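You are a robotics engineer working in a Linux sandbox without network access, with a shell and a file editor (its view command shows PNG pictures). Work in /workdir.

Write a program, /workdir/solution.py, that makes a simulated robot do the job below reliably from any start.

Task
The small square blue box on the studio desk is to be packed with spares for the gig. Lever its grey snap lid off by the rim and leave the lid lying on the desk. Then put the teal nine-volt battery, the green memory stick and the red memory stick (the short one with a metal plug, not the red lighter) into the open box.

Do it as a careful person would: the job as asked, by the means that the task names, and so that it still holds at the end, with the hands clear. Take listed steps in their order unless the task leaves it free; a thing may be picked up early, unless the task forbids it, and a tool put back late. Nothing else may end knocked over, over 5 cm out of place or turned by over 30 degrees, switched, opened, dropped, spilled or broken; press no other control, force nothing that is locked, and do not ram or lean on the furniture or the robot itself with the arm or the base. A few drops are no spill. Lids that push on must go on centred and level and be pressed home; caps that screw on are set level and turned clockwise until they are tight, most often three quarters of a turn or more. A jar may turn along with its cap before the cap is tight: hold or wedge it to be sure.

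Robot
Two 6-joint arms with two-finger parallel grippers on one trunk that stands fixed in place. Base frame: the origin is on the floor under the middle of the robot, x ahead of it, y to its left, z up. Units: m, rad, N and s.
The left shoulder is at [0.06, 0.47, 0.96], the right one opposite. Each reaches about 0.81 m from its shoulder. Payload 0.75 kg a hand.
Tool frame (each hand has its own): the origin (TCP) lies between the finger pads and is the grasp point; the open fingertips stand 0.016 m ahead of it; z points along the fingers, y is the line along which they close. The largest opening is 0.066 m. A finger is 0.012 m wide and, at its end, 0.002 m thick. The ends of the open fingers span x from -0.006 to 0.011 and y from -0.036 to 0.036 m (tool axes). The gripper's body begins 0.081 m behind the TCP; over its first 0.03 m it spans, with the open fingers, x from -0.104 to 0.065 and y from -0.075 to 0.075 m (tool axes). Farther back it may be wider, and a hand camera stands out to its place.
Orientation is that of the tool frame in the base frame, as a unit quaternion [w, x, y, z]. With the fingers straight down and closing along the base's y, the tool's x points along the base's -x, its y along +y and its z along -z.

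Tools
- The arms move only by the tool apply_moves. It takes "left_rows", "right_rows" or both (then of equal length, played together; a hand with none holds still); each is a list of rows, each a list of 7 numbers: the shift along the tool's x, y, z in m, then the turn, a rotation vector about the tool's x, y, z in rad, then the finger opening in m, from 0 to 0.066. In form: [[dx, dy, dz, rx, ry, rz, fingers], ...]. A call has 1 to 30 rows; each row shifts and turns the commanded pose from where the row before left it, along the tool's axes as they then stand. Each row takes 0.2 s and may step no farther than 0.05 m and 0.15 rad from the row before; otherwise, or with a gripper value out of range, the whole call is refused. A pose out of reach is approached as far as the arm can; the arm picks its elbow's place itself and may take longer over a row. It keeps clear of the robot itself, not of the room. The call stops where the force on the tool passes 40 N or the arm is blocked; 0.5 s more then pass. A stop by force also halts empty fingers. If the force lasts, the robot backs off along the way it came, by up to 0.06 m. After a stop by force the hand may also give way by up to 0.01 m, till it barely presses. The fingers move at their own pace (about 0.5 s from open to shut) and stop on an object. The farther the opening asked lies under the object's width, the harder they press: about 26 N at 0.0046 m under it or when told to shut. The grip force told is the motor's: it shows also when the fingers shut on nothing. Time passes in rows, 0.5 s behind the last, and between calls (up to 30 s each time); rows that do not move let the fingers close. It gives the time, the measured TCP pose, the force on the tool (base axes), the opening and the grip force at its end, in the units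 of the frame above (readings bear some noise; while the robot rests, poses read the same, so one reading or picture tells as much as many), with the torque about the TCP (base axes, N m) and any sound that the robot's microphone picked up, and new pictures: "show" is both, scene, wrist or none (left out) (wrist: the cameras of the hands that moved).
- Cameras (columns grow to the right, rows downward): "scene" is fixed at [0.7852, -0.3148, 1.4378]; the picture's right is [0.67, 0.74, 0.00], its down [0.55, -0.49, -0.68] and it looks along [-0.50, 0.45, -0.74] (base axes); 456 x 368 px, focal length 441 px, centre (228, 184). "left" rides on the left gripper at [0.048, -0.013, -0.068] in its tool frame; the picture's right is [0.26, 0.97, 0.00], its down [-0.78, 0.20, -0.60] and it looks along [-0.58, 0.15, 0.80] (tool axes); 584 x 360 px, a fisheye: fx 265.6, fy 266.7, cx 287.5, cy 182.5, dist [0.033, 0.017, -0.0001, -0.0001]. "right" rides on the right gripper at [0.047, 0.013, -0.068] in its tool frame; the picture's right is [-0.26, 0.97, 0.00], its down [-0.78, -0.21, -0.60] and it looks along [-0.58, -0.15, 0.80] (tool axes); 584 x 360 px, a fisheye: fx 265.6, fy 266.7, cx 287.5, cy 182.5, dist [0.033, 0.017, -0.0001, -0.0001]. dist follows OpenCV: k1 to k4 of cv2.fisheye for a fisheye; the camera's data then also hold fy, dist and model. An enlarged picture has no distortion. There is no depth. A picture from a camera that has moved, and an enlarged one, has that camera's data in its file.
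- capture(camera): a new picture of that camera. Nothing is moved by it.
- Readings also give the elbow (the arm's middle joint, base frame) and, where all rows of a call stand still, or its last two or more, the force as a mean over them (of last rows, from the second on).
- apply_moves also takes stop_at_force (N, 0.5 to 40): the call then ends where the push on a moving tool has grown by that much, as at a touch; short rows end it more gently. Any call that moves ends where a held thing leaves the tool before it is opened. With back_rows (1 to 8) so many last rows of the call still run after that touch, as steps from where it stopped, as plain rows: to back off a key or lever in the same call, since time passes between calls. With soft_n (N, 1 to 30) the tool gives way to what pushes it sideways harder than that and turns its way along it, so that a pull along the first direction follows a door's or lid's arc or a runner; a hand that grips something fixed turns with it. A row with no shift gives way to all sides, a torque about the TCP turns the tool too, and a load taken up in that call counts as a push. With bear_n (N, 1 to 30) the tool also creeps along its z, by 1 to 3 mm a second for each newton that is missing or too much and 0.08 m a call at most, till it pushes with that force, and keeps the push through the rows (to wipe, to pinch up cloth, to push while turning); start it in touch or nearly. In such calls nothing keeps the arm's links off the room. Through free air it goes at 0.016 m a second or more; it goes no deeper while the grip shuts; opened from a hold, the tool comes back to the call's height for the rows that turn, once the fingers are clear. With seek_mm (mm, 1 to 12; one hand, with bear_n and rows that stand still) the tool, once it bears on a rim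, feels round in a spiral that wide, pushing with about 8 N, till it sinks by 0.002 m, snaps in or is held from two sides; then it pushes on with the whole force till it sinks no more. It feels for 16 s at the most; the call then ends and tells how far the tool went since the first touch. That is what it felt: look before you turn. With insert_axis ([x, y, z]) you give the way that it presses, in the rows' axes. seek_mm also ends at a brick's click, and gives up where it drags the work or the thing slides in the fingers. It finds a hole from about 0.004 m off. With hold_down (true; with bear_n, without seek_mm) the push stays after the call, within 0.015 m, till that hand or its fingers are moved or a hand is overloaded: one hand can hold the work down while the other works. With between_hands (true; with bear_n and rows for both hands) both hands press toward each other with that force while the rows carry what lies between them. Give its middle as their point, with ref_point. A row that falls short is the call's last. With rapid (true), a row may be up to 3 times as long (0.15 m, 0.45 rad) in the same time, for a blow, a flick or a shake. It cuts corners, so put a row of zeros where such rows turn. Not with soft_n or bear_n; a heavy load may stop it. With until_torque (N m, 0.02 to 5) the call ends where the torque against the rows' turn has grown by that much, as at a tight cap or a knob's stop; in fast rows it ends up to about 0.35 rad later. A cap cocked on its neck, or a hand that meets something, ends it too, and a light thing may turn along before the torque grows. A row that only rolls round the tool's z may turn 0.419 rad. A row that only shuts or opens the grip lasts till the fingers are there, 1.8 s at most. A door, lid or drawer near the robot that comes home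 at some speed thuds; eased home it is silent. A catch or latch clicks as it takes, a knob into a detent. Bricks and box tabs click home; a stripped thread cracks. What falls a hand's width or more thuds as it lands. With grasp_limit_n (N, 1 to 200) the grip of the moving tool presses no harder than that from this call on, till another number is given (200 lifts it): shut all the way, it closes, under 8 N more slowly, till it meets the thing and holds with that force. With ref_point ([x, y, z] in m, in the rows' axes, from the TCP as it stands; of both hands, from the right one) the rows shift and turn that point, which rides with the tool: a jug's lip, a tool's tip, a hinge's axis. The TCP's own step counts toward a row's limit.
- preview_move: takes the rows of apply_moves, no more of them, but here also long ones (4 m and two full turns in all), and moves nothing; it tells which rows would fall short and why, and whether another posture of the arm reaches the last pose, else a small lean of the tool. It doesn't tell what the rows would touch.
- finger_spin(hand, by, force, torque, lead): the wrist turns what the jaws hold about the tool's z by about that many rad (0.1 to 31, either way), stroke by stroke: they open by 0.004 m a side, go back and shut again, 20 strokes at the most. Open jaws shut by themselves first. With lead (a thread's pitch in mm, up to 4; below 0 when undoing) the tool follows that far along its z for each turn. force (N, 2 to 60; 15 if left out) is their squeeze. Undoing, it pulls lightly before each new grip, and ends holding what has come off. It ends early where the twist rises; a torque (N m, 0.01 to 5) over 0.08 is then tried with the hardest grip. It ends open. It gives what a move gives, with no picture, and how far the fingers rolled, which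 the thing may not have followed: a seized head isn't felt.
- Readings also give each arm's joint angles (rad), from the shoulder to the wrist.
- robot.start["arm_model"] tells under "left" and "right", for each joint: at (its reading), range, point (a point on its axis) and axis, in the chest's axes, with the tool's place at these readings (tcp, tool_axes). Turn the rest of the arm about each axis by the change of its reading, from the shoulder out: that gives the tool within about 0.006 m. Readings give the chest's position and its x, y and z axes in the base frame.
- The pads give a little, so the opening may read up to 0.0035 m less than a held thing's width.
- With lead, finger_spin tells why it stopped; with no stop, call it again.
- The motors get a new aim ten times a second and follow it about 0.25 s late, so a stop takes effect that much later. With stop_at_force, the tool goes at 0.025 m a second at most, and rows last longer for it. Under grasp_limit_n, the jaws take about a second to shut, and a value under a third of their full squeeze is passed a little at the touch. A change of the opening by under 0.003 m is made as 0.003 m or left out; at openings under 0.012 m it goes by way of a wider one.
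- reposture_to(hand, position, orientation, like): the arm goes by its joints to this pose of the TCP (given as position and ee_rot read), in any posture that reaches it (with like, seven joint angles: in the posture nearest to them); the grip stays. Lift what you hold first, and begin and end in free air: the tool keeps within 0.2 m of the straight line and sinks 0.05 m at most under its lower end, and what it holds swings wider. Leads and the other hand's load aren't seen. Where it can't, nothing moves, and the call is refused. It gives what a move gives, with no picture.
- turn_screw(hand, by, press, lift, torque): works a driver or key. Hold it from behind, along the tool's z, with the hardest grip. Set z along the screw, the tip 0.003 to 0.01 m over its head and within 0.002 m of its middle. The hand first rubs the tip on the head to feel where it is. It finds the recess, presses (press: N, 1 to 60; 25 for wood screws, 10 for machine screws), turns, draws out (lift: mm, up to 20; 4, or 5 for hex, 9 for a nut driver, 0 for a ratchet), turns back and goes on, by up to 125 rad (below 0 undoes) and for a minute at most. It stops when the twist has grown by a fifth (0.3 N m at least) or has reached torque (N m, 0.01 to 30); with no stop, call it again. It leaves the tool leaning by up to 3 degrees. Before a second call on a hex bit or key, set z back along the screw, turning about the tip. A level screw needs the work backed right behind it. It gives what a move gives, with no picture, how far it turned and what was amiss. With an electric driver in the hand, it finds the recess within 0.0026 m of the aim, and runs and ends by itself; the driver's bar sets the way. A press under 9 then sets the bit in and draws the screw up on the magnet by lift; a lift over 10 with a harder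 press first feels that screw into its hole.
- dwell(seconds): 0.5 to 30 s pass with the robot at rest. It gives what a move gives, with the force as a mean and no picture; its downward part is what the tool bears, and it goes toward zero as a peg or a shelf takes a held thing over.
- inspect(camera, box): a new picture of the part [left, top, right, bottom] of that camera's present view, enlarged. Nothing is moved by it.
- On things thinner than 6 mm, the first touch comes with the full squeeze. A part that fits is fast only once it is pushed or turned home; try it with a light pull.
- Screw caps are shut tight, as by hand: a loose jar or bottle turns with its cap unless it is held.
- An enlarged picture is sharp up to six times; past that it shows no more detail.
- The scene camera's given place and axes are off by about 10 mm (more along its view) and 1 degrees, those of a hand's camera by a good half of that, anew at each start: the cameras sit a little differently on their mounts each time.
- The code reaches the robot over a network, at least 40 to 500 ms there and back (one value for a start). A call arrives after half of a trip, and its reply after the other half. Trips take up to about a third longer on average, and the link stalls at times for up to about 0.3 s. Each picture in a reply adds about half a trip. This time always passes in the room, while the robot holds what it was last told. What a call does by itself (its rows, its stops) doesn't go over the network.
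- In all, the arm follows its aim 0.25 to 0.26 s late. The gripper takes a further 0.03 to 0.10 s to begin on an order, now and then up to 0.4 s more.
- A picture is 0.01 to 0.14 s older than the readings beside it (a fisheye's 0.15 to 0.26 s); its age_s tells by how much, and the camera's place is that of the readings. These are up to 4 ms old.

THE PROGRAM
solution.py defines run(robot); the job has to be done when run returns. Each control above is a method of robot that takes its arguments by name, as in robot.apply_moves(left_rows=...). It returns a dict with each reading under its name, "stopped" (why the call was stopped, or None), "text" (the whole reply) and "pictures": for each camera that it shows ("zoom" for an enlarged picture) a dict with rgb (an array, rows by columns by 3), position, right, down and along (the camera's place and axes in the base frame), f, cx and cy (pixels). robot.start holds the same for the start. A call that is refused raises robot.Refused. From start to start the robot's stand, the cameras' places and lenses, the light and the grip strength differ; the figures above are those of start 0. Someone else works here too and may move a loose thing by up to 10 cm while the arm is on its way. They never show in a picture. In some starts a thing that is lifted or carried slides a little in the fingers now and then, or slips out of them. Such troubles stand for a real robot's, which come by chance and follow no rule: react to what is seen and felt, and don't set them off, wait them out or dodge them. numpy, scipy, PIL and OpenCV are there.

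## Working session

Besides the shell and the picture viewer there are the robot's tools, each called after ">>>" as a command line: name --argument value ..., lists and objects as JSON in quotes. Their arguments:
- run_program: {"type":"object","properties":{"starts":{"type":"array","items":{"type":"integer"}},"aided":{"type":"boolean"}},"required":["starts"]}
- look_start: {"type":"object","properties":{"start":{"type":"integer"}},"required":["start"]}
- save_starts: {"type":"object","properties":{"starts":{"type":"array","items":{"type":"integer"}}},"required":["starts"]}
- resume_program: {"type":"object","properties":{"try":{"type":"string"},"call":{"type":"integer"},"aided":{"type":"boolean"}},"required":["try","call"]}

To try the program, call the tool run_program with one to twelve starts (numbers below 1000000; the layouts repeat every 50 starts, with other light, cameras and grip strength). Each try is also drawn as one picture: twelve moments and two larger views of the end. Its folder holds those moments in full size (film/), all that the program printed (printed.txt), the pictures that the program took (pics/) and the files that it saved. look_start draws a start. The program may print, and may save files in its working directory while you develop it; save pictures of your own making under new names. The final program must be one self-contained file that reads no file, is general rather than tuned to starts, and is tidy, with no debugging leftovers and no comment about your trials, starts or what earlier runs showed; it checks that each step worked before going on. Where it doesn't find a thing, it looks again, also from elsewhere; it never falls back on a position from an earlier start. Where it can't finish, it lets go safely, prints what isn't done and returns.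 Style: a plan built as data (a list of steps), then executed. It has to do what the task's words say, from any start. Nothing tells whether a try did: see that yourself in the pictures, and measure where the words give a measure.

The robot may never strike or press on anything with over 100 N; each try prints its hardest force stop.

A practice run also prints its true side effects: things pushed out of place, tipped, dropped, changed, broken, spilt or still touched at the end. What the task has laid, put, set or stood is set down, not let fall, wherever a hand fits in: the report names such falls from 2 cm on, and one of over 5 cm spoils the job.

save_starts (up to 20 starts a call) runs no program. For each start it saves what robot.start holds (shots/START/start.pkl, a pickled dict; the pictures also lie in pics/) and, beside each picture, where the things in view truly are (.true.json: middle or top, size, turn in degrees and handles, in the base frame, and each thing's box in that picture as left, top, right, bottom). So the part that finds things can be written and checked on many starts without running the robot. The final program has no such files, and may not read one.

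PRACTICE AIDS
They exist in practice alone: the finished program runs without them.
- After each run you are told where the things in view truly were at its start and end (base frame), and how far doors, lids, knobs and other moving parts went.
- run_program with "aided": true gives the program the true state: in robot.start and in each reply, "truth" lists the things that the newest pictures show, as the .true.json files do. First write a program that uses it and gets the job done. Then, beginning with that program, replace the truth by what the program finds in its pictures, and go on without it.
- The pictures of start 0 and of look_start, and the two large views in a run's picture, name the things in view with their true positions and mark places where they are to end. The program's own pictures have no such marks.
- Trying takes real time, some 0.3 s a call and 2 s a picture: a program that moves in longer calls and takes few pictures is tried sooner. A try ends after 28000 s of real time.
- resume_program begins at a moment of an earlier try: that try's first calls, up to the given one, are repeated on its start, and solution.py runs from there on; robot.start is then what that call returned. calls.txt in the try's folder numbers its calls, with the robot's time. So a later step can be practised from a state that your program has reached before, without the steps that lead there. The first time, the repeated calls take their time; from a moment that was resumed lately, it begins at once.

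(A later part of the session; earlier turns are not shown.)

View /workdir/viz/m_scene_0.png

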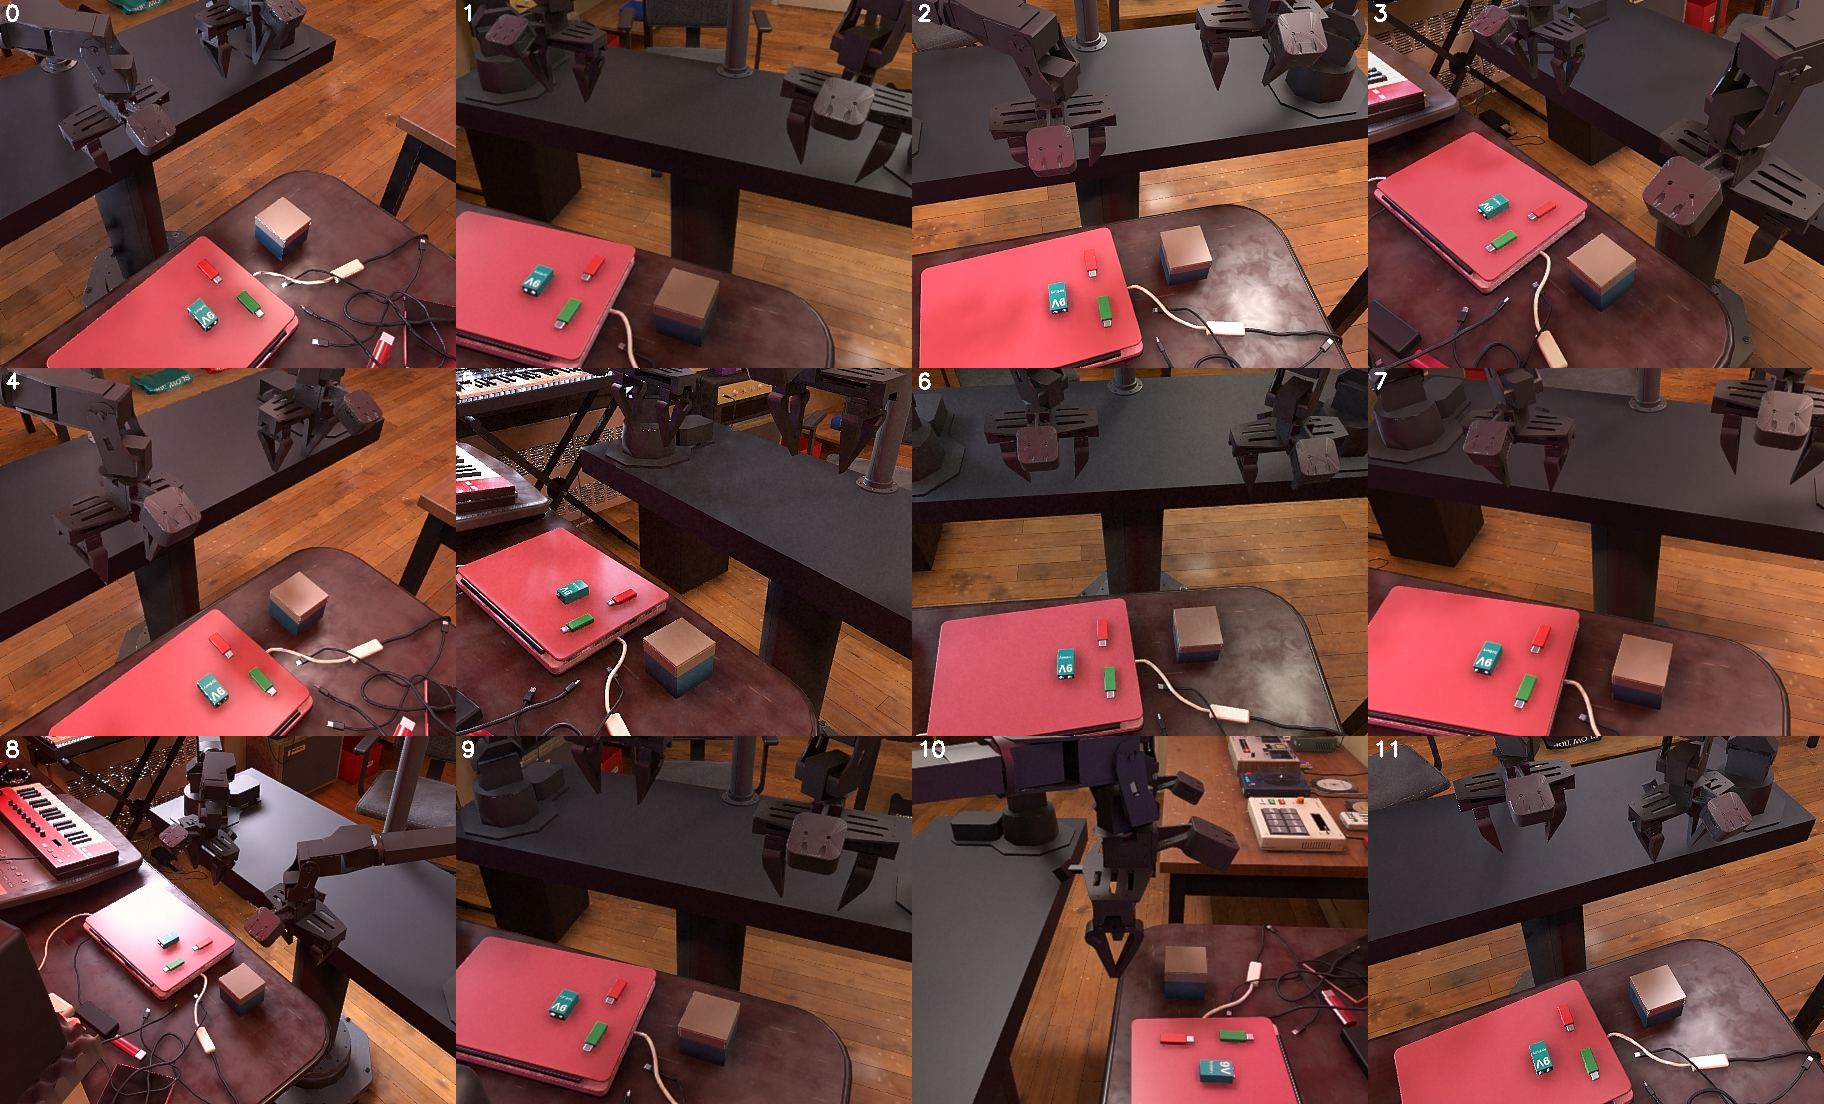

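View /workdir/viz/m_left_0.png

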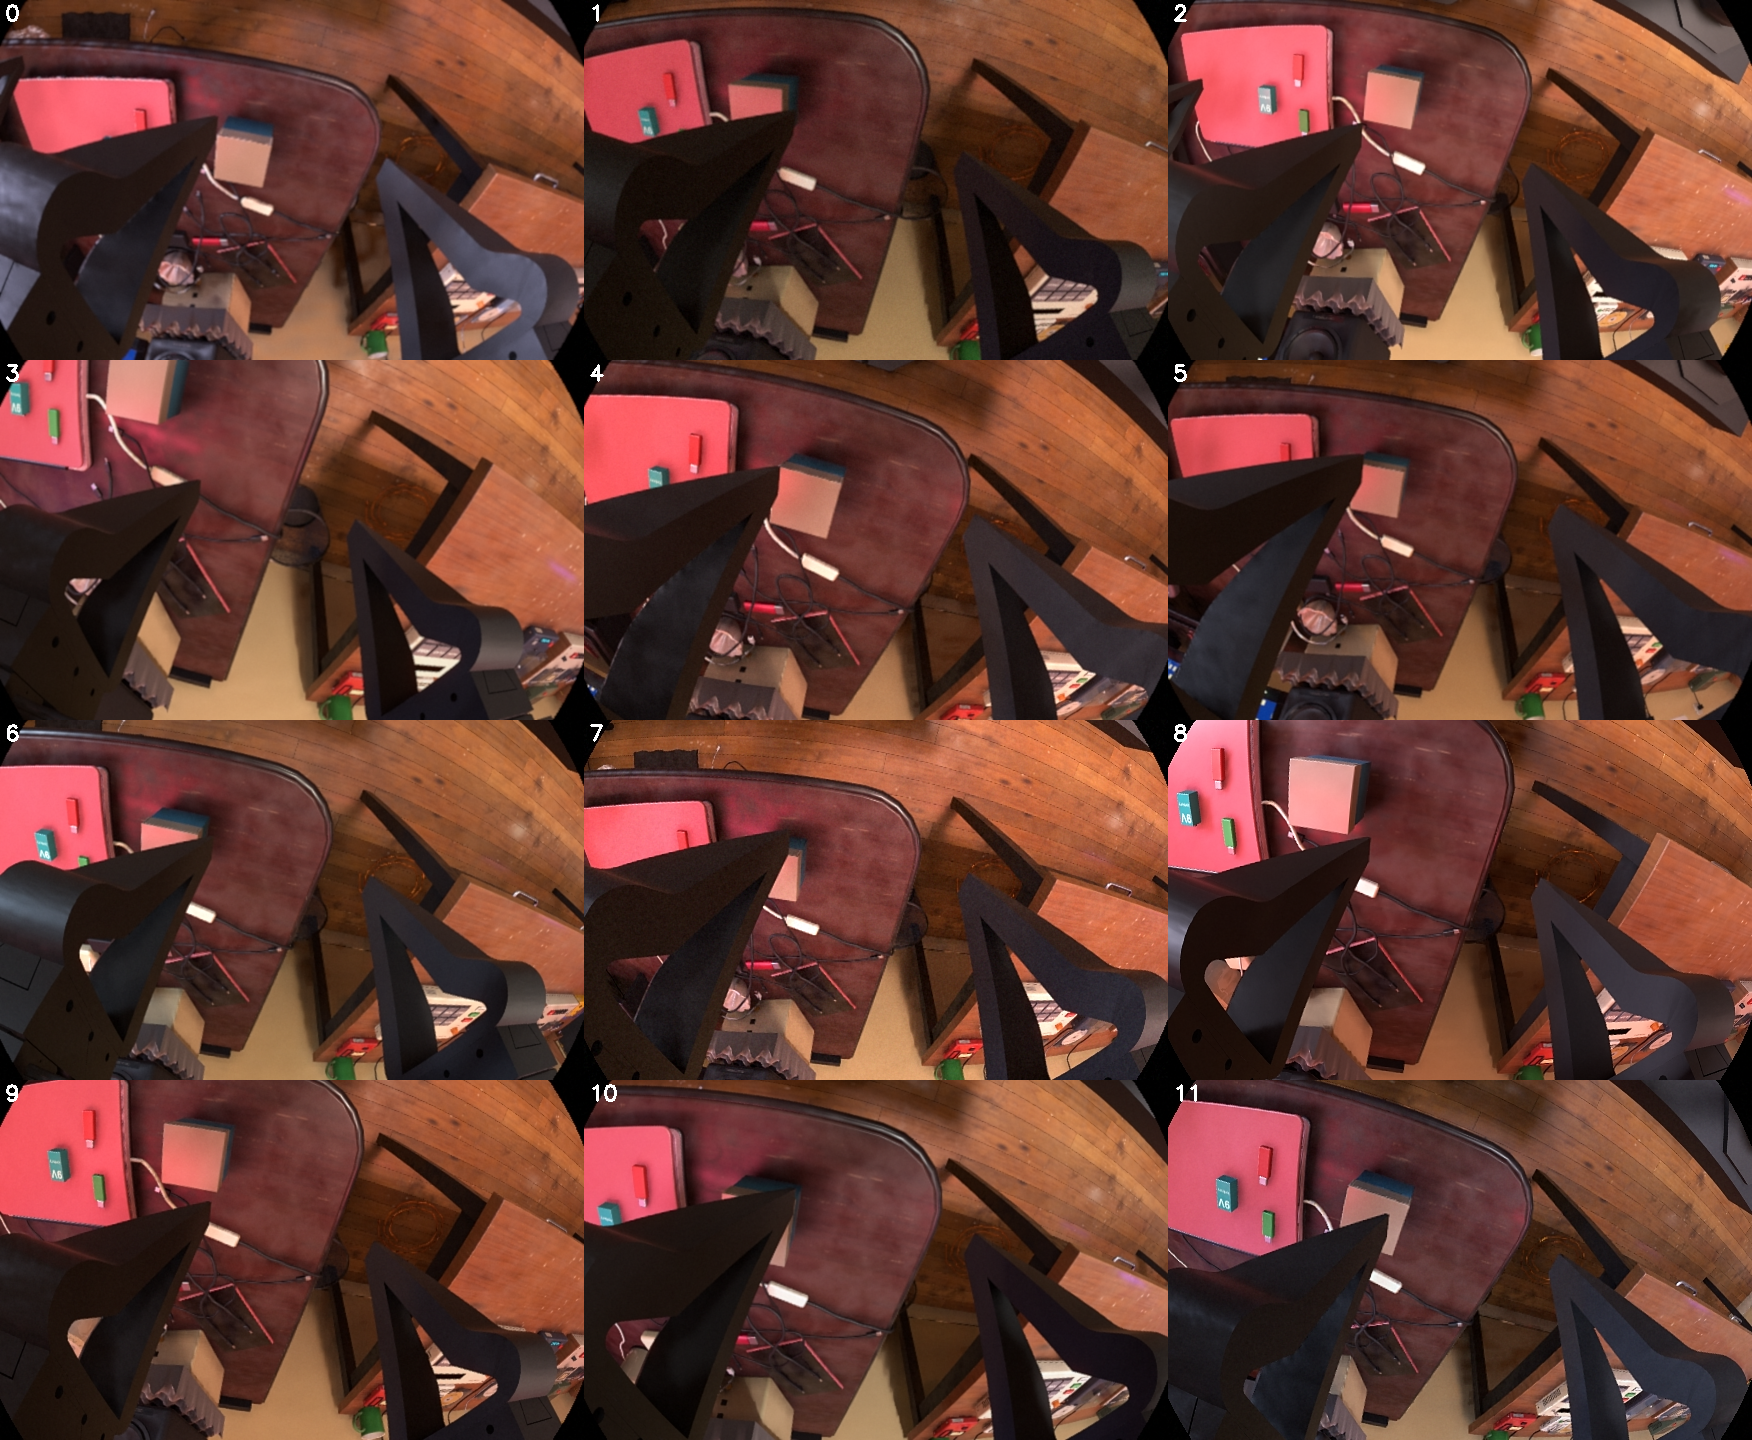

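View /workdir/viz/m_right_0.png

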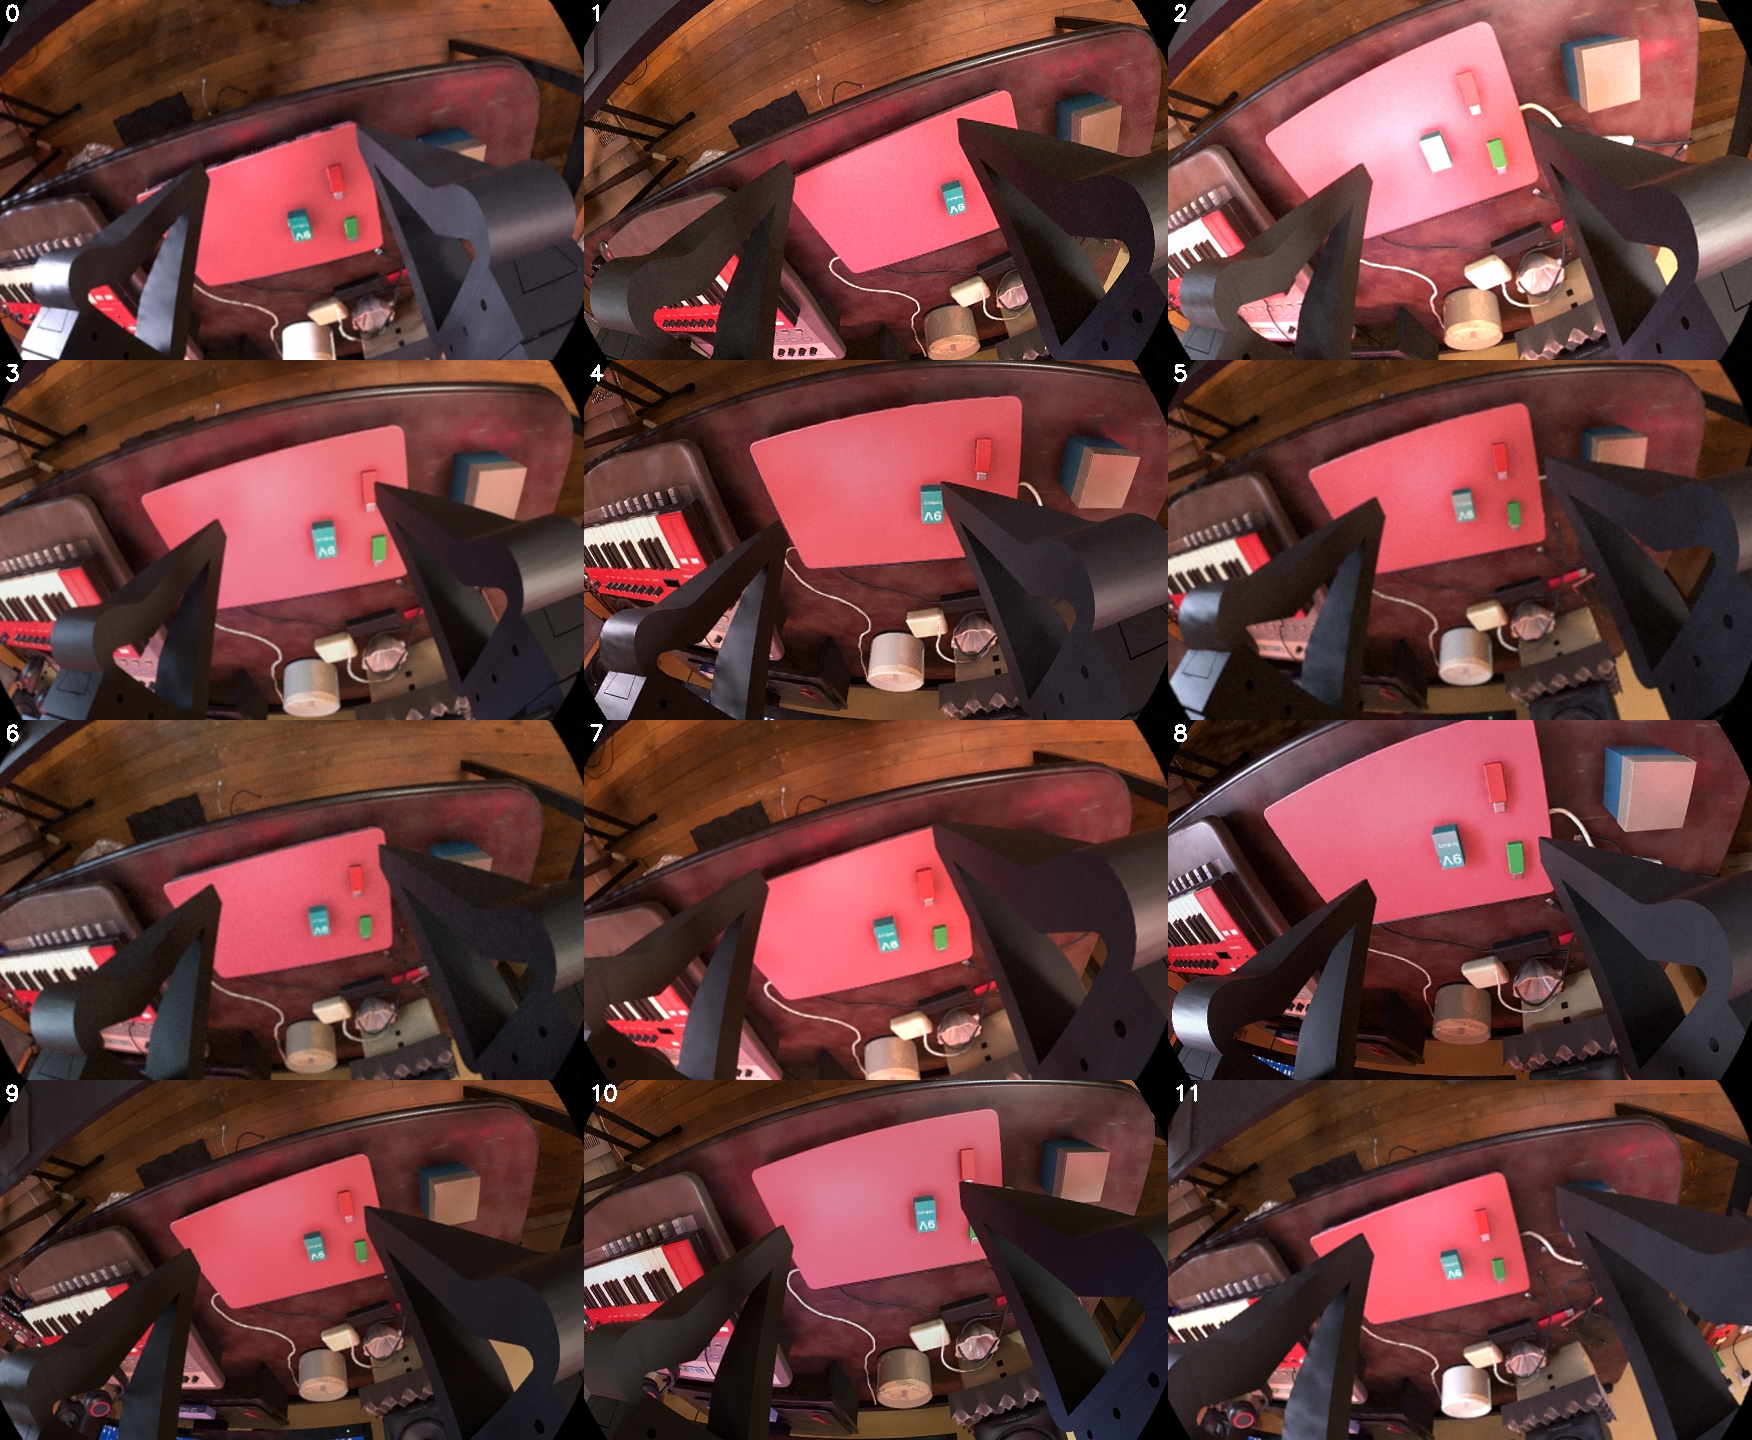

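```bash
cd /workdir; cat > solution.py <<'E'
import numpy as np, os, sys, pickle
from scipy.spatial.transform import Rotation as Rot
def R_of(q): return Rot.from_quat([q[1],q[2],q[3],q[0]]).as_matrix()
DOWN=np.array([[-1.,0,0],[0,1,0],[0,0,-1]])
def rows_to(p0,R0,p1,R1,g,step=0.04,turn=0.13):
    rv=Rot.from_matrix(R0.T@R1).as_rotvec()
    n=int(max(1,np.ceil(np.linalg.norm(p1-p0)/step),np.ceil(np.linalg.norm(rv)/turn)))
    rows=[];R=R0.copy()
    for i in range(n):
        rows.append(list(R.T@((p1-p0)/n))+list(rv/n)+[g]); R=R@Rot.from_rotvec(rv/n).as_matrix()
    return [[float(x) for x in r] for r in rows]
def run(robot):
    print(os.getcwd(),os.listdir('.'),sys.version, __file__ if '__file__' in globals() else None)
    print([a for a in dir(robot) if not a.startswith('__')])
    s=robot.start
    T={t['name']:t for t in s['truth']}
    print(s['truth'])
    box=np.array(T['ear plug box']['centre'])
    b=T['ear plug box lid']['box']
    r=robot.inspect(camera='scene',box=[240,185,330,270])
    print(r['text'])
    p=np.array(s['left_position']);R=R_of(s['left_ee_rot'])
    # test of the command's origin
    for i in range(3):
        r=robot.apply_moves(left_rows=[[0,0,0,0,0,0,0.066]]*2)
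        print(r['left_position'],r['left_ee_rot'],r['time'])
    p1=box+[-0.06,0,0.12]
    r=robot.apply_moves(left_rows=rows_to(p,R,p1,DOWN,0.066),show='both'); print(p1,r['text']); print(r.keys())
    for i in range(3):
        r=robot.apply_moves(left_rows=[[0,0,0,0,0,0,0.066]]*2)
        print(r['left_position'],r['left_ee_rot'],r['time'])
    # side look
    R2=Rot.from_rotvec([-1.0,0,0]).as_matrix()@Rot.from_rotvec([0,0,-np.pi/2]).as_matrix()@DOWN
    print(R2)
    p2=box+[0,0.10,0.06]
    pm=box+[0,0.12,0.15]
    rows=rows_to(p1,DOWN,pm,R2,0.066)
    print(robot.preview_move(left_rows=rows)['text'])
    r=robot.apply_moves(left_rows=rows,show='both'); print(pm,r['text'])
    r=robot.apply_moves(left_rows=rows_to(pm,R2,p2,R2,0.066),show='both'); print(p2,r['text'])
    r=robot.inspect(camera='left',box=[200,40,400,240]); print(r['text'],{k:v for k,v in r['pictures']['zoom'].items() if k!='rgb'},r['pictures']['zoom']['rgb'].shape)
E
```

```text
(no output)
```

>>> run_program --starts '[0]' --aided true

```text
start 0: the program crashed; ended at 0 s after 0 calls; force stops 0; side effects: none; picture: runs/004_start0/film.png
truly, at the start (base frame, m): ear plug box middle [0.49, 0.08, 0.771], turned -90.0 degrees; nine volt battery middle [0.53, -0.14, 0.792], turned -90.0 degrees; memory stick middle [0.476, -0.08, 0.787], turned -90.0 degrees; memory stick middle [0.566, -0.07, 0.787], turned -90.0 degrees; ear plug box lid middle [0.49, 0.08, 0.803], turned -90.0 degrees; laptop lid middle [0.526, -0.191, 0.78], turned to -0.0 degrees (shut 0.0, open 103.0); laptop middle [0.533, -0.191, 0.761], turned -86.0 degrees; white adapter lead middle [0.565, 0.027, 0.759]; usb plug middle [0.566, 0.02, 0.754], turned 80.0 degrees; jack plug middle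 [0.622, 0.006, 0.754], turned 13.0 degrees; video adapter middle [0.62, 0.115, 0.755], turned 76.0 degrees; usb plug middle [0.674, -0.019, 0.754], turned 38.0 degrees; loose usb cable middle [0.66, 0.131, 0.755]; kick fader middle [0.464, -0.498, 0.815], slid to -0.0 (shut 0.0, open 0.08)
truly, at the end (base frame, m): ear plug box middle [0.49, 0.08, 0.771], turned -90.0 degrees; nine volt battery middle [0.53, -0.14, 0.792], turned -90.0 degrees; memory stick middle [0.476, -0.08, 0.787], turned -90.0 degrees; memory stick middle [0.566, -0.07, 0.787], turned -90.0 degrees; ear plug box lid middle [0.49, 0.08, 0.803], turned -90.0 degrees; laptop lid middle [0.526, -0.191, 0.78], turned to -0.0 degrees (shut 0.0, open 103.0); laptop middle [0.533, -0.191, 0.761], turned -86.0 degrees; white adapter lead middle [0.565, 0.027, 0.759]; usb plug middle [0.566, 0.02, 0.754], turned 80.0 degrees; jack plug middle [0.622, 0.006, 0.754], turned 13.0 degrees; video adapter middle [0.62, 0.115, 0.755], turned 76.0 degrees; usb plug middle [0.674, -0.019, 0.754], turned 38.0 degrees; loose usb cable middle [0.66, 0.131, 0.755]; kick fader middle [0.464, -0.498, 0.815], slid to -0.0 (shut 0.0, open 0.08)
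truly, parts that move: laptop lid turns from 0 (shut) to 103 (open) degrees: -0 at the start, -0 to -0 on the way, -0 at the end; kick fader slides from 0 (shut) to 80 (open) mm: -0 at the start, -0 to -0 on the way, -0 at the end
e': [0.07, 0.07, 0.042], 'yaw': -90.0, 'tilt': 0, 'foot_top_z': [0.75, 0.792]}, {'name': 'nine volt battery', 'centre': [0.53, -0.14, 0.792], 'size': [0.026, 0.045, 0.017], 'yaw': -90.0, 'tilt': 0, 'foot_top_z': [0.783, 0.8]}, {'name': 'memory stick', 'centre': [0.476, -0.08, 0.787], 'size': [0.018, 0.052, 0.008], 'yaw': -90.0, 'tilt': 0, 'foot_top_z': [0.783, 0.791]}, {'name': 'memory stick', 'centre': [0.566, -0.07, 0.787], 'size': [0.018, 0.052, 0.008], 'yaw': -90.0, 'tilt': 0, 'foot_top_z': [0.783, 0.791]}, {'name': 'ear plug box lid', 'centre': [0.49, 0.08, 0.803], 'size': [0.072, 0.072, 0.022], 'yaw': -90.0, 'tilt': 0, 'foot_top_z': [0.792, 0.814]}, {'name': 'laptop lid', 'centre': [0.526, -0.191, 0.78], 'handles': [[0.419, -0.199, 0.779]], 'moves': 'turns', 'axis': [-0.07, 1.0, 0.0], 'pivot': [0.64, -0.183, 0.776], 'now': -0.0, 'shut_open': [0.0, 103.0]}, {'name': 'laptop', 'centre': [0.533, -0.191, 0.761], 'size': [0.325, 0.227, 0.022], 'yaw': -86.0, 'tilt': 0, 'foot_top_z': [0.75, 0.772]}, {'name': 'white adapter lead', 'centre': [0.565, 0.027, 0.759], 'corners': [[0.612, 0.085, 0.755], [0.612, 0.085, 0.755], [0.52, -0.016, 0.762], [0.521, -0.029, 0.762]], 'top_z': 0.762}, {'name': 'usb plug', 'centre': [0.566, 0.02, 0.754], 'size': [0.025, 0.011, 0.008], 'yaw': 80.0, 'tilt': 0, 'foot_top_z': [0.75, 0.758]}, {'name': 'jack plug', 'centre': [0.622, 0.006, 0.754], 'size': [0.025, 0.008, 0.008], 'yaw': 13.0, 'tilt': 3, 'foot_top_z': [0.75, 0.759]}, {'name': 'video adapter', 'centre': [0.62, 0.115, 0.755], 'size': [0.062, 0.022, 0.011], 'yaw':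 76.0, 'tilt': 0, 'foot_top_z': [0.75, 0.761]}, {'name': 'usb plug', 'centre': [0.674, -0.019, 0.754], 'size': [0.025, 0.011, 0.008], 'yaw': 38.0, 'tilt': 1, 'foot_top_z': [0.75, 0.758]}, {'name': 'loose usb cable', 'centre': [0.66, 0.131, 0.755], 'corners': [[0.704, 0.202, 0.752], [0.683, 0.254, 0.754], [0.568, 0.032, 0.754], [0.568, 0.032, 0.754]], 'top_z': 0.765}, {'name': 'kick fader', 'centre': [0.464, -0.498, 0.815], 'handles': [[0.464, -0.498, 0.816]], 'moves': 'slides', 'axis': [0.99, 0.0, 0.16], 'now': -0.0, 'shut_open': [0.0, 0.08]}]
Traceback (most recent call last):
  File "solution.py", line 19, in run
    b=T['ear plug box lid']['box']
      ~~~~~~~~~~~~~~~~~~~~~^^^^^^^
KeyError: 'box'
```

```bash
cd /workdir; head -c 600 runs/004_start0/printed.txt; sed -i "/b=T\['ear plug box lid'\]\['box'\]/d; /print(s\['truth'\])/d" solution.py; ls runs/004_start0
```

```text
/workdir/runs/004_start0 ['.link', 'solution.py', 'printed.txt', 'pics'] 3.13.15 (main, Aug  5 2026, 12:25:43) [GCC 15.3.0] solution.py
['Refused', '_answer', '_n', 'start']
[{'name': 'ear plug box', 'centre': [0.49, 0.08, 0.771], 'size': [0.07, 0.07, 0.042], 'yaw': -90.0, 'tilt': 0, 'foot_top_z': [0.75, 0.792]}, {'name': 'nine volt battery', 'centre': [0.53, -0.14, 0.792], 'size': [0.026, 0.045, 0.017], 'yaw': -90.0, 'tilt': 0, 'foot_top_z': [0.783, 0.8]}, {'name': 'memory stick', 'centre': [0.476, -0.08, 0.787], 'size': [0.018, 0.052, 0.008], 'yaw': -90.0, 'tilt': 0, 'foot_top_z': [0.783, 0.film
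film.png
pics
printed.txt
solution.py
```

>>> run_program --starts '[0]' --aided true

```text
start 0: the program ran to its end; ended at 14 s after 12 calls; force stops 0; side effects: none; picture: runs/005_start0/film.png
truly, at the start (base frame, m): ear plug box middle [0.49, 0.08, 0.771], turned -90.0 degrees; nine volt battery middle [0.53, -0.14, 0.792], turned -90.0 degrees; memory stick middle [0.476, -0.08, 0.787], turned -90.0 degrees; memory stick middle [0.566, -0.07, 0.787], turned -90.0 degrees; ear plug box lid middle [0.49, 0.08, 0.803], turned -90.0 degrees; laptop lid middle [0.526, -0.191, 0.78], turned to -0.0 degrees (shut 0.0, open 103.0); laptop middle [0.533, -0.191, 0.761], turned -86.0 degrees; white adapter lead middle [0.565, 0.027, 0.759]; usb plug middle [0.566, 0.02, 0.754], turned 80.0 degrees; jack plug middle [0.622, 0.006, 0.754], turned 13.0 degrees; video adapter middle [0.62, 0.115, 0.755], turned 76.0 degrees; usb plug middle [0.674, -0.019, 0.754], turned 38.0 degrees; loose usb cable middle [0.66, 0.131, 0.755]; kick fader middle [0.464, -0.498, 0.815], slid to -0.0 (shut 0.0, open 0.08)
truly, at the end (base frame, m): ear plug box middle [0.49, 0.08, 0.771], turned -90.0 degrees; nine volt battery middle [0.53, -0.14, 0.792], turned -90.0 degrees; memory stick middle [0.476, -0.08, 0.787], turned -90.0 degrees; memory stick middle [0.566, -0.07, 0.787], turned -90.0 degrees; ear plug box lid middle [0.49, 0.08, 0.803], turned -90.0 degrees; video adapter middle [0.62, 0.115, 0.755], turned 76.0 degrees; white adapter lead middle [0.565, 0.027, 0.759]; usb plug middle [0.566, 0.02, 0.754], turned 80.0 degrees; loose usb cable middle [0.66, 0.131, 0.755]; usb plug middle [0.677, 0.265, 0.754], turned -62.0 degrees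; jack plug middle [0.622, 0.006, 0.754], turned 13.0 degrees; usb plug middle [0.674, -0.019, 0.754], turned 38.0 degrees; loose audio cable middle [0.752, 0.108, 0.763]; laptop lid middle [0.526, -0.191, 0.78], turned to -0.0 degrees (shut 0.0, open 103.0); loose usb cable middle [0.753, 0.081, 0.758]; laptop middle [0.533, -0.191, 0.761], turned -86.0 degrees
truly, parts that move: laptop lid turns from 0 (shut) to 103 (open) degrees: -0 at the start, -0 to -0 on the way, -0 at the end; kick fader slides from 0 (shut) to 80 (open) mm: -0 at the start, -0 to -0 on the way, -0 at the end
w', 'right_position', 'right_ee_rot', 'right_ft_force', 'right_moment', 'right_gripper_width', 'right_finger_force', 'right_joint angles', 'right_elbow', "left joints allow a turn about the tool's z of", 'chest position', 'chest axes', 'truth', 'pictures'])
[0.4278, 0.0788, 0.8951] [-0.003, 0.001, 1.0, 0.0] 6.3
[0.428, 0.0786, 0.8952] [-0.003, 0.001, 1.0, 0.0] 7.4
[0.4283, 0.0785, 0.8953] [-0.002, 0.001, 1.0, 0.0] 8.5
[[-2.22044605e-16  1.00000000e+00  0.00000000e+00]
 [ 5.40302306e-01  1.19971212e-16 -8.41470985e-01]
 [-8.41470985e-01 -1.86844092e-16 -5.40302306e-01]]
every row is in reach
[0.49  0.2   0.921] time: 12.3
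left_position: [0.487, 0.1981, 0.9232]
left_ee_rot: [0.339, 0.62, 0.62, -0.342]
left_ft_force: [-14.3, 2.6, 0.8]
left_moment: [0.24, -0.19, 0.17]
left_gripper_width: 0.066
left_finger_force: 0.1
left_joint angles: [0.237, 0.48, 0.0, 1.682, 1.18, 1.091, -1.995]
left_elbow: [0.2461, 0.4251, 1.1981]
right_position: [0.335, -0.1134, 0.9771]
right_ee_rot: [-0.001, -0.001, 1.0, -0.005]
right_ft_force: [2.4, 2.7, 2.1]
right_moment: [-0.14, 0.18, 0.02]
right_gripper_width: 0.066
right_finger_force: 0.1
right_joint angles: [0.915, 0.339, 0.0, 1.388, -0.003, 1.426, 0.913]
right_elbow: [0.1551, -0.3459, 1.2231]
left joints allow a turn about the tool's z of: [1.047, -5.061]
chest position: [-0.0001, 0.0, 0.9598]
chest axes: [[1.0, 0.0, 0.0], [0.0, 1.0, 0.0], [0.0, 0.0, 1.0]]
[0.49  0.18  0.831] time: 13.7
left_position: [0.488, 0.1807, 0.835]
left_ee_rot: [0.34, 0.619, 0.619, -0.344]
left_ft_force: [-15.6, 5.1, 5.0]
left_moment: [-0.1, 0.09, -0.27]
left_gripper_width: 0.066
left_finger_force: 0.0
left_joint angles: [0.274, 0.682, 0.0, 1.682, 1.312, 1.004, -2.206]
left_elbow: [0.2861, 0.4059, 1.155]
right_position: [0.335, -0.1135, 0.9771]
right_ee_rot: [-0.001, -0.001, 1.0, -0.005]
right_ft_force: [1.9, 3.1, 1.1]
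right_moment: [-0.12, 0.14, 0.02]
right_gripper_width: 0.066
right_finger_force: 0.1
right_joint angles: [0.915, 0.339, 0.0, 1.388, -0.003, 1.426, 0.913]
right_elbow: [0.1552, -0.347, 1.223]
left joints allow a turn about the tool's z of: [0.698, -5.236]
chest position: [-0.0001, 0.0, 0.9598]
chest axes: [[1.0, 0.0, 0.0], [0.0, 1.0, 0.0], [0.0, 0.0, 1.0]]
2.54 times; it has an f, cx and cy of its own {'position': array([0.4758, 0.2627, 0.8303]), 'right': array([ 0.9653,  0.1367, -0.2223]), 'down': array([0.2113, 0.0901, 0.9732]), 'along': array([ 0.1531, -0.9865,  0.0581]), 'f': 675.0, 'cx': 251.9, 'cy': 423.3, 'age_s': 0.246} (584, 584, 3)
```

```bash
cd /workdir; cat runs/005_start0/printed.txt | head -70; ls runs/005_start0/pics runs/005_start0/film; cat runs/005_start0/calls.txt
```

```text
/workdir/runs/005_start0 ['.link', 'solution.py', 'printed.txt', 'pics'] 3.13.15 (main, Aug  5 2026, 12:25:43) [GCC 15.3.0] solution.py
['Refused', '_answer', '_n', 'start']
4.33 times; it has an f, cx and cy of its own
[0.3318, 0.1241, 1.0398] [-0.005, 0.0, 1.0, 0.007] 1.3
[0.3319, 0.1241, 1.0398] [-0.005, 0.0, 1.0, 0.007] 2.4
[0.3319, 0.1241, 1.0398] [-0.005, 0.0, 1.0, 0.007] 3.4
[0.43  0.08  0.891] time: 5.1
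left_position: [0.4269, 0.0799, 0.8957]
left_ee_rot: [-0.004, 0.001, 1.0, 0.001]
left_ft_force: [-16.2, 16.7, -1.6]
left_moment: [0.28, 0.19, 0.02]
left_gripper_width: 0.066
left_finger_force: 0.1
left_joint angles: [0.815, 0.716, 0.0, 1.031, 0.003, 1.403, 0.812]
left_elbow: [0.226, 0.294, 1.1479]
right_position: [0.3352, -0.1132, 0.9775]
right_ee_rot: [-0.001, -0.001, 1.0, -0.005]
right_ft_force: [4.5, 4.4, 2.6]
right_moment: [-0.23, 0.29, -0.02]
right_gripper_width: 0.066
right_finger_force: 0.1
right_joint angles: [0.915, 0.339, 0.0, 1.386, -0.003, 1.426, 0.913]
right_elbow: [0.1551, -0.3459, 1.2231]
left joints allow a turn about the tool's z of: [3.84, -2.094]
chest position: [-0.0001, 0.0, 0.9598]
chest axes: [[1.0, 0.0, 0.0], [0.0, 1.0, 0.0], [0.0, 0.0, 1.0]]
dict_keys(['stopped', 'text', 'time', 'left_position', 'left_ee_rot', 'left_ft_force', 'left_moment', 'left_gripper_width', 'left_finger_force', 'left_joint angles', 'left_elbow', 'right_position', 'right_ee_rot', 'right_ft_force', 'right_moment', 'right_gripper_width', 'right_finger_force', 'right_joint angles', 'right_elbow', "left joints allow a turn about the tool's z of", 'chest position', 'chest axes', 'truth', 'pictures'])
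[0.4278, 0.0788, 0.8951] [-0.003, 0.001, 1.0, 0.0] 6.3
[0.428, 0.0786, 0.8952] [-0.003, 0.001, 1.0, 0.0] 7.4
[0.4283, 0.0785, 0.8953] [-0.002, 0.001, 1.0, 0.0] 8.5
[[-2.22044605e-16  1.00000000e+00  0.00000000e+00]
 [ 5.40302306e-01  1.19971212e-16 -8.41470985e-01]
 [-8.41470985e-01 -1.86844092e-16 -5.40302306e-01]]
every row is in reach
[0.49  0.2   0.921] time: 12.3
left_position: [0.487, 0.1981, 0.9232]
left_ee_rot: [0.339, 0.62, 0.62, -0.342]
left_ft_force: [-14.3, 2.6, 0.8]
left_moment: [0.24, -0.19, 0.17]
left_gripper_width: 0.066
left_finger_force: 0.1
left_joint angles: [0.237, 0.48, 0.0, 1.682, 1.18, 1.091, -1.995]
left_elbow: [0.2461, 0.4251, 1.1981]
right_position: [0.335, -0.1134, 0.9771]
right_ee_rot: [-0.001, -0.001, 1.0, -0.005]
right_ft_force: [2.4, 2.7, 2.1]
right_moment: [-0.14, 0.18, 0.02]
right_gripper_width: 0.066
right_finger_force: 0.1
right_joint angles: [0.915, 0.339, 0.0, 1.388, -0.003, 1.426, 0.913]
right_elbow: [0.1551, -0.3459, 1.2231]
left joints allow a turn about the tool's z of: [1.047, -5.061]
chest position: [-0.0001, 0.0, 0.9598]
chest axes: [[1.0, 0.0, 0.0], [0.0, 1.0, 0.0], [0.0, 0.0, 1.0]]
[0.49  0.18  0.831] time: 13.7
left_position: [0.488, 0.1807, 0.835]
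left_ee_rot: [0.34, 0.619, 0.619, -0.344]
left_ft_force: [-15.6, 5.1, 5.0]
left_moment: [-0.1, 0.09, -0.27]
left_gripper_width: 0.066
left_finger_force: 0.0
left_joint angles: [0.274, 0.682, 0.0, 1.682, 1.312, 1.004, -2.206]
left_elbow: [0.2861, 0.4059, 1.155]
right_position: [0.335, -0.1135, 0.9771]
right_ee_rot: [-0.001, -0.001, 1.0, -0.005]
right_ft_force: [1.9, 3.1, 1.1]
right_moment: [-0.12, 0.14, 0.02]
right_gripper_width: 0.066
right_finger_force: 0.1
right_joint angles: [0.915, 0.339, 0.0, 1.388, -0.003, 1.426, 0.913]
runs/005_start0/film:
00_0s.png
01_0s.png
02_5s.png
03_5s.png
04_5s.png
05_12s.png
06_12s.png
07_14s.png
08_14s.png
09_14s.png
10_14s.png
11_14s.png

runs/005_start0/pics:
000_left.json
000_left.png
000_right.json
000_right.png
000_scene.json
000_scene.png
001_zoom.json
001_zoom.png
005_left.json
005_left.png
005_scene.json
005_scene.png
010_left.json
010_left.png
010_scene.json
010_scene.png
011_left.json
011_left.png
011_scene.json
011_scene.png
012_zoom.json
012_zoom.png
1 0.1 s inspect
2 1.3 s apply_moves
3 2.4 s apply_moves
4 3.4 s apply_moves
5 5.1 s apply_moves
6 6.3 s apply_moves
7 7.4 s apply_moves
8 8.5 s apply_moves
9 8.7 s preview_move
10 12.3 s apply_moves
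11 13.7 s apply_moves
12 14.1 s inspect
```

View /workdir/runs/005_start0/film.png

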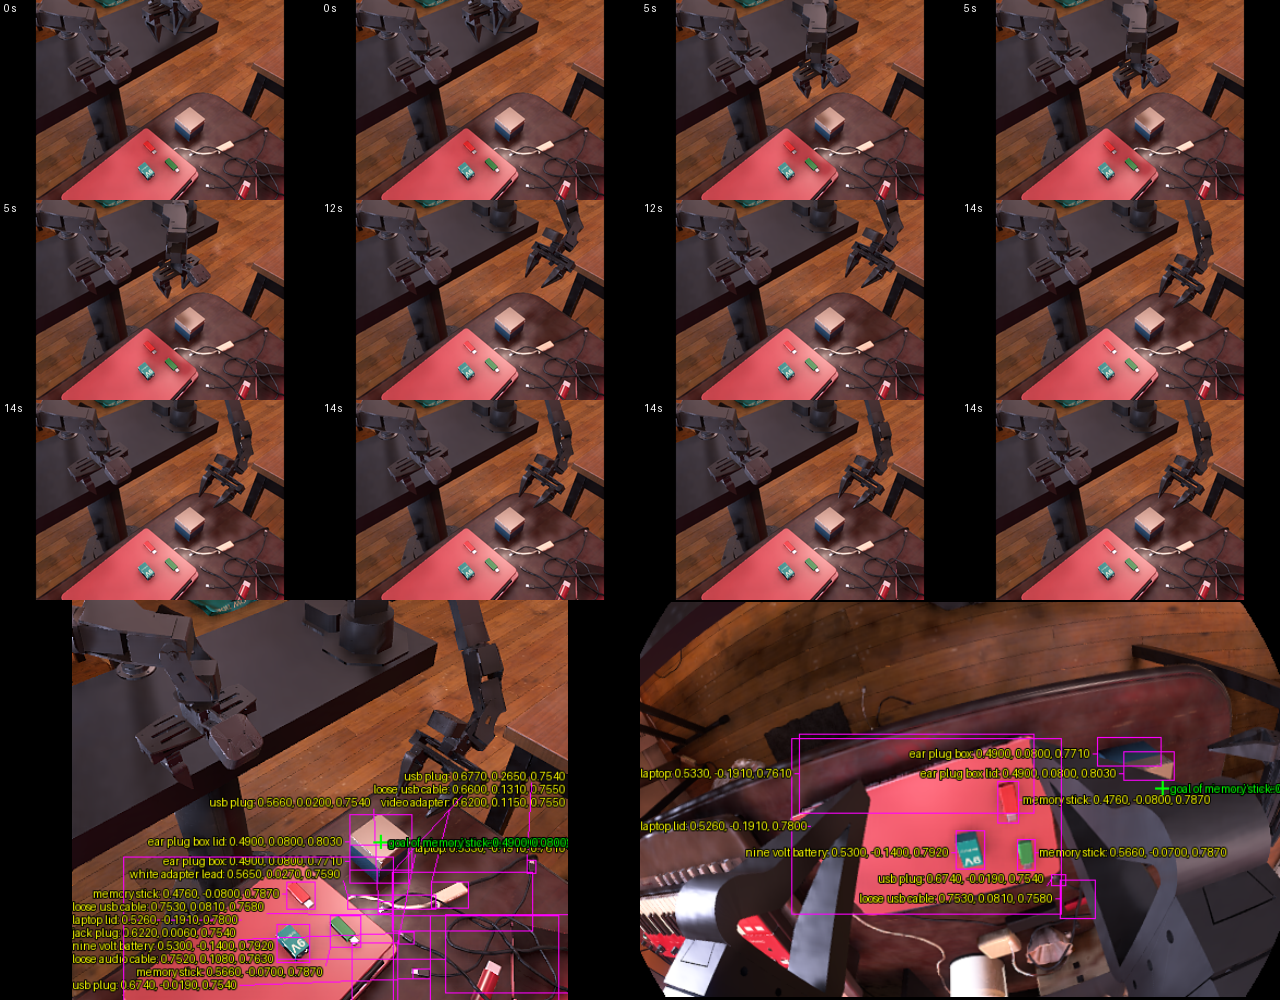

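```bash
cd /workdir; cat > dev/tile.py <<'E'
import sys,cv2,numpy as np
out=sys.argv[1]; cols=int(sys.argv[2]); fs=sys.argv[3:]
ims=[cv2.imread(f) for f in fs]
h=max(i.shape[0] for i in ims); w=max(i.shape[1] for i in ims)
T=[]
for f,i in zip(fs,ims):
    c=np.zeros((h,w,3),np.uint8); c[:i.shape[0],:i.shape[1]]=i
    cv2.putText(c,f.split('/')[-1][:-4],(4,14),0,0.5,(0,255,255),1); T.append(c)
while len(T)%cols: T.append(T[0]*0)
cv2.imwrite(out,np.vstack([np.hstack(T[i:i+cols]) for i in range(0,len(T),cols)]))
E
cd runs/005_start0/pics; python3 /workdir/dev/tile.py /workdir/viz/t.png 2 001_zoom.png 012_zoom.png 005_left.png 011_left.png
```

```text
(no output)
```

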